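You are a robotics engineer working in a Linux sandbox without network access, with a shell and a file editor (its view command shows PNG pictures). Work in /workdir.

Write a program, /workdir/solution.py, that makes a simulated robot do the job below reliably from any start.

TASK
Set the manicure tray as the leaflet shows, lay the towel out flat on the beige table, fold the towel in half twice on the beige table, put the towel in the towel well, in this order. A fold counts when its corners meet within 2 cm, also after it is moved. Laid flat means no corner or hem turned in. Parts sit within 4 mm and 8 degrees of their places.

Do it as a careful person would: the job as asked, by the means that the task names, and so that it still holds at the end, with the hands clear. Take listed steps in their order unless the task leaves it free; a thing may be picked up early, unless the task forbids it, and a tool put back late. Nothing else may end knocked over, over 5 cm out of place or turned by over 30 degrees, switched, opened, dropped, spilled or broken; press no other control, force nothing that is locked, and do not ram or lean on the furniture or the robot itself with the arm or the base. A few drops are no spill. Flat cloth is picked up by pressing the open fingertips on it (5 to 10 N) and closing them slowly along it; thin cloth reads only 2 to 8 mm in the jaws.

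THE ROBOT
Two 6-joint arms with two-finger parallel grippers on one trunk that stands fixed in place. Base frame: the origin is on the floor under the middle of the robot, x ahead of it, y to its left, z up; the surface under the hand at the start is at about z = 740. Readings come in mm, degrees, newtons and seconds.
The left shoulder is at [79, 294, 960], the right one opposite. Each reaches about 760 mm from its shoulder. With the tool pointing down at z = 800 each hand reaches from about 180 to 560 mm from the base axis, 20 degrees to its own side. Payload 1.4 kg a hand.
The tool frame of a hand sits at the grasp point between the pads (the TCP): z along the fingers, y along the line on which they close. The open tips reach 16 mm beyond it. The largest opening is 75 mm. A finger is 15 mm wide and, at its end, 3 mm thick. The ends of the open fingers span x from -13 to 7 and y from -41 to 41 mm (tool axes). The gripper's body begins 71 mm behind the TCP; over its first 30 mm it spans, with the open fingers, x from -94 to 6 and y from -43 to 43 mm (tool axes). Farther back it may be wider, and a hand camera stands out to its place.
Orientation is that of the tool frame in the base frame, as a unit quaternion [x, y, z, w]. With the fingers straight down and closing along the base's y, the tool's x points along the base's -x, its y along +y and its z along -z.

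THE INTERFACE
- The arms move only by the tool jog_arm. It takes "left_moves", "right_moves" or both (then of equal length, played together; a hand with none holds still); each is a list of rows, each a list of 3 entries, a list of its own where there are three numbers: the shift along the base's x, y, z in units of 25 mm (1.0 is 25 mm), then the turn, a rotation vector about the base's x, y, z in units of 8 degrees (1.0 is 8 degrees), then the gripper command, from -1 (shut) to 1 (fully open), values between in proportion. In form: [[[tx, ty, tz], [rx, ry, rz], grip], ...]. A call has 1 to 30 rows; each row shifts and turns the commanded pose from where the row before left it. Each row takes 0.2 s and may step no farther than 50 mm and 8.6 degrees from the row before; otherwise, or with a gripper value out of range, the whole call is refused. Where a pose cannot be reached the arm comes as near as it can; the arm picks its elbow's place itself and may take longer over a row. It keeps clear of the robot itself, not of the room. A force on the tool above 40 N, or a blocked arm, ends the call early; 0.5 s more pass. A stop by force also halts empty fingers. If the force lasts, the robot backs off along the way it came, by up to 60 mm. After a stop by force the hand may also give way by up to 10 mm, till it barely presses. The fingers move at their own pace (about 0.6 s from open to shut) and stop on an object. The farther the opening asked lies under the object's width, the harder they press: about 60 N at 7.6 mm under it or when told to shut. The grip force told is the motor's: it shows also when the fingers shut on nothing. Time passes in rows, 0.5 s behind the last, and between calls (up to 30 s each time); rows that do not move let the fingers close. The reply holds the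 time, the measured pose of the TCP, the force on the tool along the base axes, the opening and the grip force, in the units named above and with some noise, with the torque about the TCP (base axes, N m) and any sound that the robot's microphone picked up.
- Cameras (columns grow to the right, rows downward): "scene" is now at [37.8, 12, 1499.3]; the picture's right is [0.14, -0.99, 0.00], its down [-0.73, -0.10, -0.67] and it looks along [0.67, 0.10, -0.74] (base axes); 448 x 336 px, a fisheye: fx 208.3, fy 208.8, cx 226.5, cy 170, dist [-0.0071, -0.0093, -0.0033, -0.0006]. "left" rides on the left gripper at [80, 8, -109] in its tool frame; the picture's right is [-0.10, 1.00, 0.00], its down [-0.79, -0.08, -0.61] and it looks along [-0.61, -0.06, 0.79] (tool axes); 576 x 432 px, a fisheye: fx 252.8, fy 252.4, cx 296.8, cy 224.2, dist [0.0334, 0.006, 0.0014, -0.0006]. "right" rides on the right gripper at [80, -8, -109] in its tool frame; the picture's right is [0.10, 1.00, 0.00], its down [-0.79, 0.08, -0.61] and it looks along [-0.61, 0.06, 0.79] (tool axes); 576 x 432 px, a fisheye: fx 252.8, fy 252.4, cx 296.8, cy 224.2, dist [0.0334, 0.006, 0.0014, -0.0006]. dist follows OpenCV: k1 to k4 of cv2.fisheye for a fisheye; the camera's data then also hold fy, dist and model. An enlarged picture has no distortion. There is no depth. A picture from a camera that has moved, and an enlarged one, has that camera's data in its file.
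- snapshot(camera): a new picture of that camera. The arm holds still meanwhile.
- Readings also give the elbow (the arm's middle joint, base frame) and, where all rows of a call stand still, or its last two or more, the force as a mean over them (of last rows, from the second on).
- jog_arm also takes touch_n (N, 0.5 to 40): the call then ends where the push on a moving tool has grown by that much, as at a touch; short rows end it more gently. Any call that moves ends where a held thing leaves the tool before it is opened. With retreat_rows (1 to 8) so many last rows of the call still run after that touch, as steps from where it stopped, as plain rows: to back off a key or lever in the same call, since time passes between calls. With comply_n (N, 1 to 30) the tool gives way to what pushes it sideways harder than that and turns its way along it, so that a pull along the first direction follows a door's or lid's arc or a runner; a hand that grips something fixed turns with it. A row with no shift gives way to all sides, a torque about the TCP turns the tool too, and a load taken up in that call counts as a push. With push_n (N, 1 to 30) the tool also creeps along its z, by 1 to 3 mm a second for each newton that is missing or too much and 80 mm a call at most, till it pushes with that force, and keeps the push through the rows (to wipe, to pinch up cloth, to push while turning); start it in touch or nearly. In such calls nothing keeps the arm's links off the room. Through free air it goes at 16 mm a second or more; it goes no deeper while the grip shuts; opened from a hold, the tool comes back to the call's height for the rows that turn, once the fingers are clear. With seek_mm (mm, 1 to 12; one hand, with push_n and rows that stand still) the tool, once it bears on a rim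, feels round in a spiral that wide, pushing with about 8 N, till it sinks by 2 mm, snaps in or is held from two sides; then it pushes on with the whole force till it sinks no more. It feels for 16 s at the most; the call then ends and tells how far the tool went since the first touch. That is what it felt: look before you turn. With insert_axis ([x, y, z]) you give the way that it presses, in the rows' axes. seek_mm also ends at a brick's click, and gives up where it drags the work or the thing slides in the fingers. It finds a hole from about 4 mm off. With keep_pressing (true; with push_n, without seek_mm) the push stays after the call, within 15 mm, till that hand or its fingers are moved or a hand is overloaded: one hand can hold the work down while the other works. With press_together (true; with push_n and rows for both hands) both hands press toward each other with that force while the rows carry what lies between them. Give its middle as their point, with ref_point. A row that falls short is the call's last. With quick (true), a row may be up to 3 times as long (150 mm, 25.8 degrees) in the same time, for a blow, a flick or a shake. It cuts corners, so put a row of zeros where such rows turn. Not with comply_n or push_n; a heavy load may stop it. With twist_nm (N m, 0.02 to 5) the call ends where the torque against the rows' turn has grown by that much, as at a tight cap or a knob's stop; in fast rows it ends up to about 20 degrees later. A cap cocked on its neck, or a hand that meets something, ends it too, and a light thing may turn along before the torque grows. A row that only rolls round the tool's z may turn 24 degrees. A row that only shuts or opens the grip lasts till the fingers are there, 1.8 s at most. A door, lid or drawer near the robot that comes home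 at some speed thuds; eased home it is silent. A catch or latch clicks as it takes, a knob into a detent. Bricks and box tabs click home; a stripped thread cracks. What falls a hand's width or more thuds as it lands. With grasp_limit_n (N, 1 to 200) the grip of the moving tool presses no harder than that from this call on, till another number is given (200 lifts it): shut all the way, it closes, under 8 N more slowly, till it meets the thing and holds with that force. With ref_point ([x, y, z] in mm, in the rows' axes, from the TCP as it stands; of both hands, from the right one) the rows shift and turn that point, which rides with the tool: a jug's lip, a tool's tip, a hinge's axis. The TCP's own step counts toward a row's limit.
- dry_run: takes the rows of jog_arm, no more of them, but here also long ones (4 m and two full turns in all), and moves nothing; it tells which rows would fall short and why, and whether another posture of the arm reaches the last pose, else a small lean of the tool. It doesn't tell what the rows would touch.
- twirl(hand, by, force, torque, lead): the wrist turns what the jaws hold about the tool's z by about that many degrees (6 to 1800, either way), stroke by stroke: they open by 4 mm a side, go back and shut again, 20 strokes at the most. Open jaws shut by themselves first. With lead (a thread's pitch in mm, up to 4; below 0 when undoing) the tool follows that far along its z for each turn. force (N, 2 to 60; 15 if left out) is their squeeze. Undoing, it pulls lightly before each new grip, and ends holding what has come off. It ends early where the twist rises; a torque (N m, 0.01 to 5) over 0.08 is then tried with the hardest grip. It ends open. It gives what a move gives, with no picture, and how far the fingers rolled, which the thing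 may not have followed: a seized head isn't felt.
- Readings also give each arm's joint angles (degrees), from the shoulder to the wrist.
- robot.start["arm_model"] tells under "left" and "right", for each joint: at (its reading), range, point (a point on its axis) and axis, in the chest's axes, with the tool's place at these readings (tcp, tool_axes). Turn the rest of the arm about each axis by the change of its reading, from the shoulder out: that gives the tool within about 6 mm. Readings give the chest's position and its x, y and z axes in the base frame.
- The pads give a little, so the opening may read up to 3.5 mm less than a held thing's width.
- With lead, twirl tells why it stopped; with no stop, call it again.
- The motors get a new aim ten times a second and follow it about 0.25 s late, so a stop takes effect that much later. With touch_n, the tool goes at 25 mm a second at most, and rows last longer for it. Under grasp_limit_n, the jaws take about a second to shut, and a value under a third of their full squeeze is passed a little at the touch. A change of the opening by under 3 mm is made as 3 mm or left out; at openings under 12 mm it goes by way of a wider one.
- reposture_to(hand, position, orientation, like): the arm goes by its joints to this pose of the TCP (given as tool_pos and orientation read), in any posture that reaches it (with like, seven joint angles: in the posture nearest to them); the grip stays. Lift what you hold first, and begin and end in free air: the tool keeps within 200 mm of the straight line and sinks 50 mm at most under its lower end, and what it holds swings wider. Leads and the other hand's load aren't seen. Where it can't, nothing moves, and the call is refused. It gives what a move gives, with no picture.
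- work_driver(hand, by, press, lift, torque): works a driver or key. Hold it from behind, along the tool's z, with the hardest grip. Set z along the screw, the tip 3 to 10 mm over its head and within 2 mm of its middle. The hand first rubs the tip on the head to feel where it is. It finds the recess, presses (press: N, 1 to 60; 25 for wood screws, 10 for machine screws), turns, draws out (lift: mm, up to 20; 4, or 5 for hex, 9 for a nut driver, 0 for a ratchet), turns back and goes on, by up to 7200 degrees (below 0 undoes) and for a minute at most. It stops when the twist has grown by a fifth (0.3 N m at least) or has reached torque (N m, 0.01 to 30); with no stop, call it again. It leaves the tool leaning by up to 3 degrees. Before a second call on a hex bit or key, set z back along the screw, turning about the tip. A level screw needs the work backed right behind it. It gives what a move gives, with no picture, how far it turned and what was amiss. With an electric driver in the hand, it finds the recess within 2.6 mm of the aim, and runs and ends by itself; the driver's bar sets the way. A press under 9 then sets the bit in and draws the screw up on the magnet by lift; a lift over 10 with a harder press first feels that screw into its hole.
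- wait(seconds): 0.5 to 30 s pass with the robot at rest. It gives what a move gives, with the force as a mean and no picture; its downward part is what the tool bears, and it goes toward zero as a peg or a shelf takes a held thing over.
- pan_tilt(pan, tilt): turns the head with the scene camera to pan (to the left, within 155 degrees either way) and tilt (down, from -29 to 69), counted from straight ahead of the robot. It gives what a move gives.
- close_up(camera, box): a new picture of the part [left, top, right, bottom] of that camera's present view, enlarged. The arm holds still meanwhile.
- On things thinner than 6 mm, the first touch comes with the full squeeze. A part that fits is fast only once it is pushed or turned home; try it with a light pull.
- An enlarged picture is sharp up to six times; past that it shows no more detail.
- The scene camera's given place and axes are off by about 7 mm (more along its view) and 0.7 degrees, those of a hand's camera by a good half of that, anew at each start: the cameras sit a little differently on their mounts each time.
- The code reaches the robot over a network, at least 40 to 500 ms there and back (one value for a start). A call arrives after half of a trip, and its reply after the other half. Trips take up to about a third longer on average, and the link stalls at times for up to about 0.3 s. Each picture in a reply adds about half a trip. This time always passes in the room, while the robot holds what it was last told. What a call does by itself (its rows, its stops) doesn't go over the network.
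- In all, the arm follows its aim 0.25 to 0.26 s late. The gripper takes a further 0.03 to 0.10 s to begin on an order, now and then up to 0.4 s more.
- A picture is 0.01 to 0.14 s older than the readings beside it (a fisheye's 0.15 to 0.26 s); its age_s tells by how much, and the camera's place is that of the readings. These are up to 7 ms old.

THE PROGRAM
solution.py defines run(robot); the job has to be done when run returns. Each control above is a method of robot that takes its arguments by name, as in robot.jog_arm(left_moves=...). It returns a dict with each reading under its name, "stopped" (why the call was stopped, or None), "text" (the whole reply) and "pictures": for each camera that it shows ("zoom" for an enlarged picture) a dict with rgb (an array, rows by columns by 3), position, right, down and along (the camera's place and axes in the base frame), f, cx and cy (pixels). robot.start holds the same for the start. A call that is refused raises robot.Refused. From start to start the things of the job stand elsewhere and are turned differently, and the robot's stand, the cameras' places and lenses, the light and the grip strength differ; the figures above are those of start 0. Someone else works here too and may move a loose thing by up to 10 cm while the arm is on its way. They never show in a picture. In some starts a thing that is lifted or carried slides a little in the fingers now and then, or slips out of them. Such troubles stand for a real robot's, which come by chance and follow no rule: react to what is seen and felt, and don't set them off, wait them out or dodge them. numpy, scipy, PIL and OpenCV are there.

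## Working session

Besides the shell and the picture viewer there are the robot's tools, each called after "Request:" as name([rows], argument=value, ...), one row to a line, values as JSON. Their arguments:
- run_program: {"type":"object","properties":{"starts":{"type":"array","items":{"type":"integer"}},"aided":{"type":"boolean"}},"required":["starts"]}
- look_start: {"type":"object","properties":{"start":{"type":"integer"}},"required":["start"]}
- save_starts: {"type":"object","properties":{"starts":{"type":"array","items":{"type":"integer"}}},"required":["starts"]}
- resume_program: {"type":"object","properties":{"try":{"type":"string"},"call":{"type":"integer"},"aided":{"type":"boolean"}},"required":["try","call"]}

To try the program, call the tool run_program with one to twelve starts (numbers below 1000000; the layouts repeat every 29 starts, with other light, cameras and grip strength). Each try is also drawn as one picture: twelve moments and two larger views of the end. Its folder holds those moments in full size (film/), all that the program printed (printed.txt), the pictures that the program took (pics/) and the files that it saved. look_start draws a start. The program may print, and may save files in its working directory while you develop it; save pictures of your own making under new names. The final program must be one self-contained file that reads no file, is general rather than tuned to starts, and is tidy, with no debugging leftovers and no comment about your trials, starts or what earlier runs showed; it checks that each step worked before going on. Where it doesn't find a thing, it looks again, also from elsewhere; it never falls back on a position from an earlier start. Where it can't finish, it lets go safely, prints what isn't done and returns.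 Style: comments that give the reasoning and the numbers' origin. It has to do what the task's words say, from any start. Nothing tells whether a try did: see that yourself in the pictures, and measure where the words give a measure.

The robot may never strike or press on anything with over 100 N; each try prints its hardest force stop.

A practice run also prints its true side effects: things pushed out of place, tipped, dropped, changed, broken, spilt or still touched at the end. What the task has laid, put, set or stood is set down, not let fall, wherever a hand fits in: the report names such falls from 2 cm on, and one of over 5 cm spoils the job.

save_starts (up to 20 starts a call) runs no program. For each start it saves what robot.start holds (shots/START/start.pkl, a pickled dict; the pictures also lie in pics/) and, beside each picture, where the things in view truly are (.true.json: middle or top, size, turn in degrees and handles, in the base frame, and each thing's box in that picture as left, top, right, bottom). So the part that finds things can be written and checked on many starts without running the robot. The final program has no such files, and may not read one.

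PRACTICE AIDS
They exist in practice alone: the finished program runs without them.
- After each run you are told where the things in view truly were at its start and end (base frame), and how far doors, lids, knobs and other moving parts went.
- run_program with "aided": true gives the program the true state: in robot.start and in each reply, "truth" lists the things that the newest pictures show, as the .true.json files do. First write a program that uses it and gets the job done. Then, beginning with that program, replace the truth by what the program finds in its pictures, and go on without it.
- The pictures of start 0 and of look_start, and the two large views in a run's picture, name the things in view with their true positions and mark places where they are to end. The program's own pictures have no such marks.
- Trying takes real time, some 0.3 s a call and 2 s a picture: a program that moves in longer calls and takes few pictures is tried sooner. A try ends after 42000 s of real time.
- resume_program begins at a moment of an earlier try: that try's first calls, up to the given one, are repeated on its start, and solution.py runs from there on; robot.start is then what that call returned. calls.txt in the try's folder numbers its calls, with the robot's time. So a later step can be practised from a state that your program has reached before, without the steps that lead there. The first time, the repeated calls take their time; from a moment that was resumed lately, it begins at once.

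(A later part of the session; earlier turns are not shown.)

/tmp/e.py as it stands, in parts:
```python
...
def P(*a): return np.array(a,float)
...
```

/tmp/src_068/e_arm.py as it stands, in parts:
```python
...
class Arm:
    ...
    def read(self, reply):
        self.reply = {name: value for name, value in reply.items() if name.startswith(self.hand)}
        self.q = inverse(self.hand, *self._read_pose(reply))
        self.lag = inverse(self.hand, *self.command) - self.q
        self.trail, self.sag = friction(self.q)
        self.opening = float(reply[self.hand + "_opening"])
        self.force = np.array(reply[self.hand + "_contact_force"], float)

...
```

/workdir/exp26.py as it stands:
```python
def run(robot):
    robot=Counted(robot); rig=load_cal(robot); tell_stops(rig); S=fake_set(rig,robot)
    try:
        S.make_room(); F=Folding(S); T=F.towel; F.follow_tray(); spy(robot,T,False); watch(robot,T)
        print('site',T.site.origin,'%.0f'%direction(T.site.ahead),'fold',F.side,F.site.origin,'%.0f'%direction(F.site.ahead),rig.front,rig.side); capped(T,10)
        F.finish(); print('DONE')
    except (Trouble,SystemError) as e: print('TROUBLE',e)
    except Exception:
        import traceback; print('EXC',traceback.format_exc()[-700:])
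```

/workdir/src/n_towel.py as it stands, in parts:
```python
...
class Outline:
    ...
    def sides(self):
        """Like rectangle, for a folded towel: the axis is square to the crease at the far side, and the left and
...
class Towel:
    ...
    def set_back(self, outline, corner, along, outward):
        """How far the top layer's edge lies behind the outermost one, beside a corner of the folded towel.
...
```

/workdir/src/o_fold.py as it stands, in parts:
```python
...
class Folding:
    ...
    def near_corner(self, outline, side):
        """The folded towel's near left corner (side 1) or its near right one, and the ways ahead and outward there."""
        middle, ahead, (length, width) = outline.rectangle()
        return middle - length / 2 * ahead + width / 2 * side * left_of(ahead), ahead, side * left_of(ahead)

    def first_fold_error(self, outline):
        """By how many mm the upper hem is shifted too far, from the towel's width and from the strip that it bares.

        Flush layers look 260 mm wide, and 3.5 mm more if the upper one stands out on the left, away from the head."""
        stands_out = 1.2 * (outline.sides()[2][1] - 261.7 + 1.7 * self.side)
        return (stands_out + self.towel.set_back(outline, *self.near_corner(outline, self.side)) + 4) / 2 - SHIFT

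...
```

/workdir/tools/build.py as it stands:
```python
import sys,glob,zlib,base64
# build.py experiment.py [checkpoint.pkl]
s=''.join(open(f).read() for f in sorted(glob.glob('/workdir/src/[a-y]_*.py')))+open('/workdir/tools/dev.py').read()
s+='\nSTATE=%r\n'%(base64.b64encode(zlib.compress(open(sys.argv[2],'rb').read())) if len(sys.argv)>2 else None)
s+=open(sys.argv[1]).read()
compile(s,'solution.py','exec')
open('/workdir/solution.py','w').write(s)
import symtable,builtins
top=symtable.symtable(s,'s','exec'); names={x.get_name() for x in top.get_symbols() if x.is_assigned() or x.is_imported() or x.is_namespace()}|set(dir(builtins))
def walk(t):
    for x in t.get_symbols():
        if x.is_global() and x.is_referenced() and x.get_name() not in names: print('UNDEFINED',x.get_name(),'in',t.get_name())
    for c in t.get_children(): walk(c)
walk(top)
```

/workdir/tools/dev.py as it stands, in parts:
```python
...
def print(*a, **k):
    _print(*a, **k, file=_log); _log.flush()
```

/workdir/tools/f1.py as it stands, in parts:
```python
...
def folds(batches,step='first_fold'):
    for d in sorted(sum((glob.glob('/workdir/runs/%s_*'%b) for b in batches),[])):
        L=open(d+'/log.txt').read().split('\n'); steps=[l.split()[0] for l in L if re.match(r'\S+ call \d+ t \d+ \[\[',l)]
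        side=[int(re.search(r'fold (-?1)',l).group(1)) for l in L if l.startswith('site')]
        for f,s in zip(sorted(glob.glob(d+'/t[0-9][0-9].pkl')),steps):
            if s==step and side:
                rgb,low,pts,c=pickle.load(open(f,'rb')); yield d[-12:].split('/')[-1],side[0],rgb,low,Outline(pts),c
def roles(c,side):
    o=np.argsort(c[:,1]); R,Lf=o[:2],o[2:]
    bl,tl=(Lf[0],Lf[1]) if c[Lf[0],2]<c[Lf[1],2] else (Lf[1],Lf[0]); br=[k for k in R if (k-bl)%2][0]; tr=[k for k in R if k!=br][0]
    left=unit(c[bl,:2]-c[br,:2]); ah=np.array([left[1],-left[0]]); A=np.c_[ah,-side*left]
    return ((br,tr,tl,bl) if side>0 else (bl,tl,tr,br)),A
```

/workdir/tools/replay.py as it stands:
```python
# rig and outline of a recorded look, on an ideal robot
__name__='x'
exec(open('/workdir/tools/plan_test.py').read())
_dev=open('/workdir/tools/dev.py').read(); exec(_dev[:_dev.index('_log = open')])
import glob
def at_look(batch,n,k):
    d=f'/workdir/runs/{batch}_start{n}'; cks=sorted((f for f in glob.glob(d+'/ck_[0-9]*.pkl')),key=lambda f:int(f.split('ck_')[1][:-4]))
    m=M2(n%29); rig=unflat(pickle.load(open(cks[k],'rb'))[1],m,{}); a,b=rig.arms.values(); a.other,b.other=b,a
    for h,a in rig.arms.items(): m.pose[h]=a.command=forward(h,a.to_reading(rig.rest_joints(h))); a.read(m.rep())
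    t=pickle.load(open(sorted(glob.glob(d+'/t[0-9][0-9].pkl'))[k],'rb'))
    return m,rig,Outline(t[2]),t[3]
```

View /workdir/v/m.png

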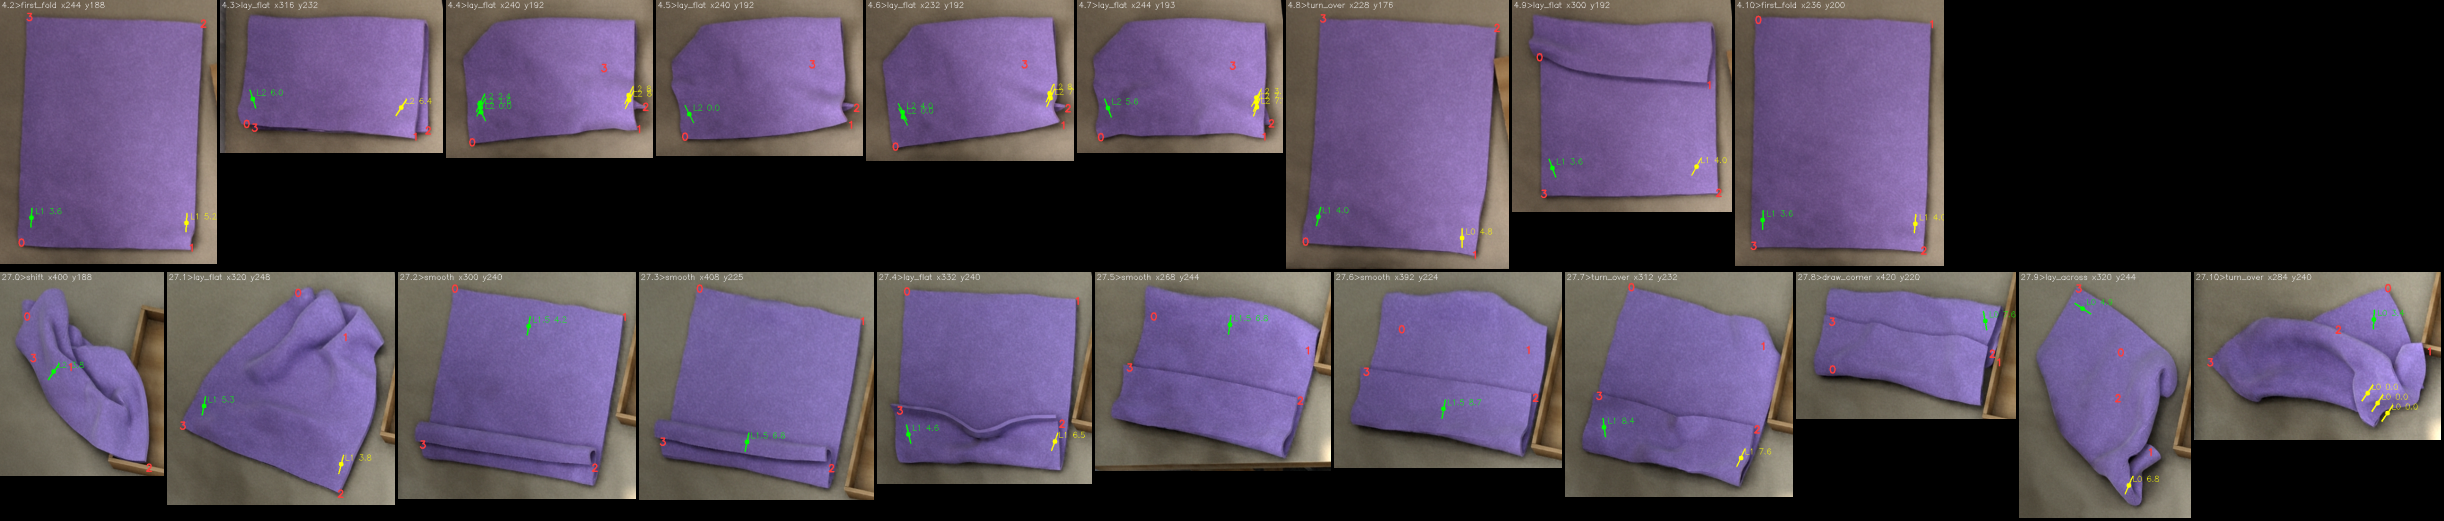

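```bash
cd /workdir && grep -n "JOINT_LOW\|JOINT_HIGH" src/a_geom.py; grep -n "def strain" -A10 src/f_room.py; grep -n "body" src/f_room.py src/g_rig.py | head -20; cat tools/f1.py; grep -n "def spy" -A22 tools/devcloth.py | cut -c1-220; grep -h "force on the tool" runs/06*/log.txt | grep STOP | cut -c1-260 | head
```

```text
84:JOINT_LOW = np.array([-148.0, -88.0, -88.0, -178.0, -88.0, -118.0])
85:JOINT_HIGH = np.array([148.0, 118.0, 85.0, -2.0, 88.0, 118.0])
124:    return np.minimum(np.minimum(q - JOINT_LOW, JOINT_HIGH - q).min(-1), (bend - 14.0) / 2)
66:def strain(arm, joints):
67-    """Cost of coming near the joints' limits."""
68-    return 0.15 * np.clip(10 - arm.margin(np.asarray(joints)), 0, None) ** 2
69-
70-
71-class Solid:
72-    """A box, or a cylinder about its own z, that the arms keep clear of."""
73-
74-    def __init__(self, centre, R, half, cylinder=False):
75-        self.centre, self.R, self.half, self.cylinder = np.array(centre, float), R, np.array(half, float), cylinder
76-
src/f_room.py:98:        self.body = [upright_box([-100, -440, 745], [163, 440, 856]), Solid([10, 0, 1200], np.eye(3), [63, 63, 400], True)]
src/f_room.py:99:        self.body += [Solid([60, 300 * side, 920], np.eye(3), [60, 60, 75], True) for side in SIDE.values()]
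src/f_room.py:141:                       gaps_to(self.body, centres, radii) + 12, gaps_to(self.body, read, radii) - 4 - self.caution], 0), shapes
exec(open('/workdir/tools/replay.py').read())
import re,sys
def folds(batches,step='first_fold'):
    for d in sorted(sum((glob.glob('/workdir/runs/%s_*'%b) for b in batches),[])):
        L=open(d+'/log.txt').read().split('\n'); steps=[l.split()[0] for l in L if re.match(r'\S+ call \d+ t \d+ \[\[',l)]
        side=[int(re.search(r'fold (-?1)',l).group(1)) for l in L if l.startswith('site')]
        for f,s in zip(sorted(glob.glob(d+'/t[0-9][0-9].pkl')),steps):
            if s==step and side:
                rgb,low,pts,c=pickle.load(open(f,'rb')); yield d[-12:].split('/')[-1],side[0],rgb,low,Outline(pts),c
def roles(c,side):
    o=np.argsort(c[:,1]); R,Lf=o[:2],o[2:]
    bl,tl=(Lf[0],Lf[1]) if c[Lf[0],2]<c[Lf[1],2] else (Lf[1],Lf[0]); br=[k for k in R if (k-bl)%2][0]; tr=[k for k in R if k!=br][0]
    left=unit(c[bl,:2]-c[br,:2]); ah=np.array([left[1],-left[0]]); A=np.c_[ah,-side*left]
    return ((br,tr,tl,bl) if side>0 else (bl,tl,tr,br)),A
66:def spy(robot,T,pics=True):
67-    look=T.look; H=T.hands; pinch=H.pinch; k=[0]
68-    def look2(*a):
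69-        o=look(*a); seen(robot,T,str(getattr(T,'last',None)),o); k[0]+=1; checkpoint(robot,'%d'%robot.n,T.rig); return o
70-    def pinch2(a,p,*args):
71-        w=pinch(a,p,*args); print(' pinch',a.hand,p.xy,'L',p.layers,'op',p.opening,'cost %.0f yaw %.0f tilt %.0f'%(p.cost,direction(p.R[:,1])-90,math.degrees(math.acos(min(1,-p.R[2,2])))),'->',w)
72-        if pics and p.layers: handpic(a,'%s L%d %.1f'%(a.hand,p.layers,w))
73-        return w
74-    T.look=look2; H.pinch=pinch2
75-def blockers(rig,arm,q,op=50,lim=45):
76-    C,r=arm_shapes(arm,[q],op); c=C[0,0]; out={n:(round((s.distance(c)-r).min()),int((s.distance(c)-r).argmin())) for n,s in list(rig.room.solids.items())+[('body%d'%k,b) for k,b in enumerate(rig.room.body)] if (s.dis
77-    g=gaps_between((C,r),rig.room.other_arm(arm))[0]
78-    if g<lim: out['arm']=round(g)
79-    return out
80-def tell_stops(rig):
81-    global drive
82-    d=drive
83-    def drive(plans,**k):
84-        try: d(plans,**k)
85-        except Trouble as e:
86-            print('  STOP',str(e)[:150],[(a.hand,a.joints().round().tolist(),blockers(rig,a,a.joints(),a.opening)) for a in rig.arms.values()]); raise
87-def watch(robot,T):
88-    H=T.hands; let_go=H.let_go; carry=H.carry; last={}
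  STOP the arm stopped: stopped in row 10 (left hand): the force on the tool passed its limit at 40 N (the readings are from after the stop); the commanded p [('left', [4.0, 56.0, -13.0, -45.0, -5.0, 44.0], {}), ('right', [-0.0, -46.0, 5.0, -35.0, -0.0, -0.0],
```

```bash
cd /workdir && python tools/build.py exp26.py > /dev/null; grep -n "class Plan" -A16 src/*.py | cut -c1-170 | head -24; cat > /tmp/t65.py <<'E'
exec(open('/workdir/tools/f1.py').read())
R=[]
for name,side,rgb,low,o,c in folds(['068','069','070']):
    T=object.__new__(Towel); P=object.__new__(Plan); P.rgb,P.low,P.mm=rgb,np.array(low),0.7; T.plan=P
    F=object.__new__(Folding); F.towel,F.side=T,side
    (bs,ts,tm,bm),A=roles(c,side); Ts=(c[ts]-c[bs])[:2]@A; Tm=(c[tm]-c[bm])[:2]@A
    so=1.2*(o.sides()[2][1]-261.7+1.7*side); sb=T.set_back(o,*F.near_corner(o,side))
    R.append([side,Ts[1],Tm[1],so,sb,F.first_fold_error(o),Ts[0],Tm[0]]); print(name,np.array(R[-1]))
R=np.array(R); print(R.mean(0),R.std(0)); print(np.corrcoef(R.T)[1:3].round(2)*10)
X=np.c_[np.ones(len(R)),R[:,3:5]]; y=(R[:,1]+R[:,2])/2; k=np.linalg.lstsq(X,y,rcond=None)[0]; print(k*10,(X@k-y).std())
E
python /tmp/t65.py
```

```text
src/g_rig.py:34:class Plan:
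src/g_rig.py-35-    """A picture redrawn from straight above, true for things at height z."""
src/g_rig.py-36-
src/g_rig.py-37-    def __init__(self, view, low, high, z, mm=1.0):
src/g_rig.py-38-        self.low, self.mm = np.array(low, float), mm
src/g_rig.py-39-        x, y = np.meshgrid(np.arange(low[0], high[0], mm), np.arange(low[1], high[1], mm))
src/g_rig.py-40-        self.xy = np.dstack([x, y])
src/g_rig.py-41-        px = view.project(np.dstack([x, y, np.full_like(x, z)]))
src/g_rig.py-42-        self.seen = view.inside(px)
src/g_rig.py-43-        self.rgb = cv2.remap(view.rgb, px.astype(np.float32), None, cv2.INTER_LINEAR)
src/g_rig.py-44-
src/g_rig.py-45-    def to_mm(self, px):
src/g_rig.py-46-        return self.low + np.asarray(px, float) * self.mm
src/g_rig.py-47-
src/g_rig.py-48-    def to_px(self, xy):
src/g_rig.py-49-        return (np.asarray(xy, float)[..., :2] - self.low) / self.mm
src/g_rig.py-50-
068_start0 [-1.  10.8 14.4 11.6 11.8  2.7  3.7 -6.1]
068_start0 [-1.  10.6 15.1 10.2 17.5  4.9  5.  -0.6]
068_start10 [-1.   8.9 13.1  9.6 10.4  1.   5.1 -5.8]
068_start10 [-1.   9.  15.   9.5 17.4  4.5  0.   2.1]
068_start14 [-1.  10.1 15.  14.1 10.3  3.2  8.9 -2.2]
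068_start2 [ -1.   12.   17.   10.   12.2   2.1   8.  -18. ]
068_start21 [ 1.  18.  22.  12.2 15.4  4.8 11.8 -7.8]
068_start23 [ 1.  12.9 22.9 18.5 18.2  9.4 12.2  5.3]
068_start23 [ 1.  11.1 20.  15.5 16.2  6.8  8.8  0.7]
068_start23 [ 1.  12.2 20.  15.7 15.6  6.6  8.7  0.5]
068_start23 [ 1.  11.2 21.1 15.8 16.1  7.   7.7  5.5]
068_start23 [ 1.  11.4 19.1 14.6 14.4  5.5  5.3  0.7]
068_start26 [ 1.   8.8 15.2  8.9 11.8  1.3  5.3 -4.4]
068_start3 [-1.  10.5 16.4 12.1 12.2  3.1  5.1 -3.4]
068_start5 [ 1.  11.8 17.   8.3 13.4  1.9 13.7 -7.5]
068_start8 [-1.   9.7 13.   7.7 10.4  0.  10.3  0.4]
068_start9 [-1.   7.9 12.   8.6  8.4 -0.5  1.8  0.2]
069_start147 [-1.   6.3 13.9  8.2  9.9  0.   8.8 -2.4]
069_start149 [-1.   9.1 14.8 12.7  9.7  2.2  4.8 -8.3]
069_start150 [ 1.   9.4 16.1 11.  11.3  2.1 10.8 -1.5]
069_start151 [-1.  12.8 17.  12.5 14.5  4.5  2.3 -9.3]
069_start152 [ -1.   12.7  21.5  18.   16.3   8.1   7.5 -13.3]
069_start152 [-1.   6.9 12.9 12.6 13.1  3.8  2.3  3.6]
069_start154 [-1.   8.8 16.   8.  12.1  1.1  6.2  1.4]
069_start158 [-1.   6.  11.   3.   6.  -4.5 -0.8 -0.7]
069_start160 [-1.  10.1 17.9 11.5 12.1  2.8  6.8 -5.3]
069_start166 [ 1.   5.1 11.   6.8  8.6 -1.3  1.9  0.7]
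069_start168 [ 1.  13.6 22.  14.5 17.4  7.   8.6  0.9]
069_start168 [ 1.   9.3 17.4 11.3 12.6  2.9  5.5  6. ]
070_start1 [-1.  13.7 16.4  8.8 12.4  1.6  5.9 -6. ]
070_start11 [ 1.   9.  13.8  4.5  4.6 -4.5  1.2 -1.7]
070_start13 [ -1.   13.7  21.5  10.8  15.2   4.    6.6 -10.1]
070_start15 [-1.  14.  20.  12.8 14.6  4.7  5.1 -7.9]
070_start15 [-1.  10.2 16.1  5.6 12.  -0.2  5.6  1.4]
070_start16 [-1.  12.9 15.1 12.  11.3  2.7  7.2 -4.8]
070_start23 [ 1.  13.2 20.2 17.3 17.1  8.2  9.7  9.6]
070_start23 [ 1.  10.1 17.9 14.4 14.   5.2  1.5 -1.9]
070_start23 [ 1.   7.6 15.3 10.6 12.8  2.7  5.2  2.4]
070_start28 [-1.   7.1  8.   6.8  5.8 -2.7  1.6  0.6]
070_start4 [-1.  12.1 18.9 16.4 12.5  5.5  4.9 -9.2]
070_start4 [ -1.    8.   18.9  10.5  15.9   4.2   1.9 -16.1]
070_start6 [-1.   7.  11.9  9.2  8.7 -0.1  2.9 -7.1]
070_start7 [-1.  10.9 15.7 11.3 11.5  2.4  1.8 -8.9]
070_start9 [-1.  10.4 17.7 10.5 11.3  1.9  6.1 -6.2]
[-0.3 10.4 16.5 11.2 12.6  2.9  5.8 -3.1] [1.  2.5 3.3 3.5 3.2 3.1 3.4 5.8]
[[ 1.6 10.   7.8  5.5  6.   6.2  5.4 -2.3]
 [ 3.8  7.8 10.   7.3  8.1  8.3  5.4 -0.9]]
[47.3  2.5  4.7] 1.6867753171170727
```

```bash
cd /workdir && ls && wc -l src/*.py && cat bf.sh b.sh sm.sh && cat src/z_main.py
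```

```text
b.sh
bf.sh
e.sh
exp1.py
exp10.py
exp11.py
exp12.py
exp13.py
exp14.py
exp15.py
exp16.py
exp17.py
exp18.py
exp19.py
exp2.py
exp20.py
exp21.py
exp22.py
exp23.py
exp24.py
exp25.py
exp26.py
exp27.py
exp28.py
exp3.py
exp30.py
exp31.py
exp32.py
exp33.py
exp34.py
exp4.py
exp5.py
exp6.py
exp7.py
exp8.py
exp9.py
last.sh
lg.sh
lib21.py
pics
runs
s.sh
shots
sm.sh
solution.py
src
st.sh
start0
tools
v
var.sh
   124 src/a_geom.py
    49 src/b_cam.py
    61 src/c_edges.py
   127 src/d_tray.py
   287 src/e_arm.py
   214 src/f_room.py
   269 src/g_rig.py
   218 src/h_part.py
   197 src/i_find.py
   545 src/j_set.py
   285 src/m_cloth.py
   485 src/n_towel.py
   210 src/o_fold.py
    26 src/z_main.py
  3097 total
#!/bin/bash
# full job with logging
cd /workdir; (sed 's/^def run(/def main(/' src/z_main.py; cat ${1:-exp30.py}) > /tmp/full.py; ./b.sh /tmp/full.py $2
#!/bin/bash
cd /workdir; python - > /tmp/cals.py <<'E'
import glob,pickle,numpy as np
L=lambda x: x.tolist() if isinstance(x,np.ndarray) else [L(y) for y in x] if isinstance(x,(list,tuple)) else x
d={f.split('start')[1].split('/')[0]:L(pickle.load(open(f,'rb'))) for f in sorted(glob.glob('runs/*/cal.pkl'))}
print('CALS=%r'%list(d.values()))
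E
cat /tmp/cals.py tools/devcloth.py $1 > /tmp/e.py; python tools/build.py /tmp/e.py $2
#!/bin/bash
# one-line summaries of a batch
cd /workdir; b=${1:-$(ls runs | tail -1 | cut -c1-3)}; date
for d in $(ls -d runs/${b}_* | sort -t t -k3 -n); do s=${d#*start}; echo "== $s (L$((s%29))): $(grep -E ' call [0-9]+ t [0-9]+ \[\[' $d/log.txt | awk '{printf "%s ", $1}')"
grep -E 'PARTS|^Tray|STOP |EXC|CAP|^Towel|^Stopped|^Done|^Not done|DONE|TROUBLE' $d/log.txt | cut -c1-110 | tr '\n' '|'; echo
python3 - $d <<'P'
import sys,re
L=open(sys.argv[1]+'/log.txt').read().split('\n'); o=[]
for a,b in zip(L,L[1:]):
    if b.startswith('   GAPS'):
        g=sorted(map(float,re.search(r'\[(.*?)\]',b).group(1).split())); o.append('%s %d'%(a.split()[0][:6],g[1] if a.startswith('first') else g[-1]))
print('   gaps',*o)
P
done


def run(robot):
    rig, undone = Rig(robot), ["setting the tray", "laying the towel flat, folding it and putting it in the well"]
    try:
        rig.calibrate()
        setting = Setting(rig)
        setting.set_all()
        if setting.held:
            raise Trouble("a part cannot be set down anywhere")
        setting.make_room()
        setting.stand_file_up()
        try:
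            undone[1:] = [] if Folding(setting).finish() else ["bringing the towel's corners within 2 cm of each other"]
        except Trouble as trouble:
            print("Stopped:", trouble)
        # The work beside the tray may have shaken it, so the parts are looked at once more.
        upright = setting.stand_file_up()
        rig.rest_both()
        setting.check_set()
        undone[:1] = ["standing the %s in its hole" % name for name in ORDER if not setting.is_set(name) or (name == "file" and not upright)]
    except (Trouble, robot.Refused) as trouble:
        print("Stopped:", trouble)
    with contextlib.suppress(Trouble, robot.Refused):
        rig.rest_both()
    print("Not done: %s." % "; ".join(undone) if undone else "Done.")
```

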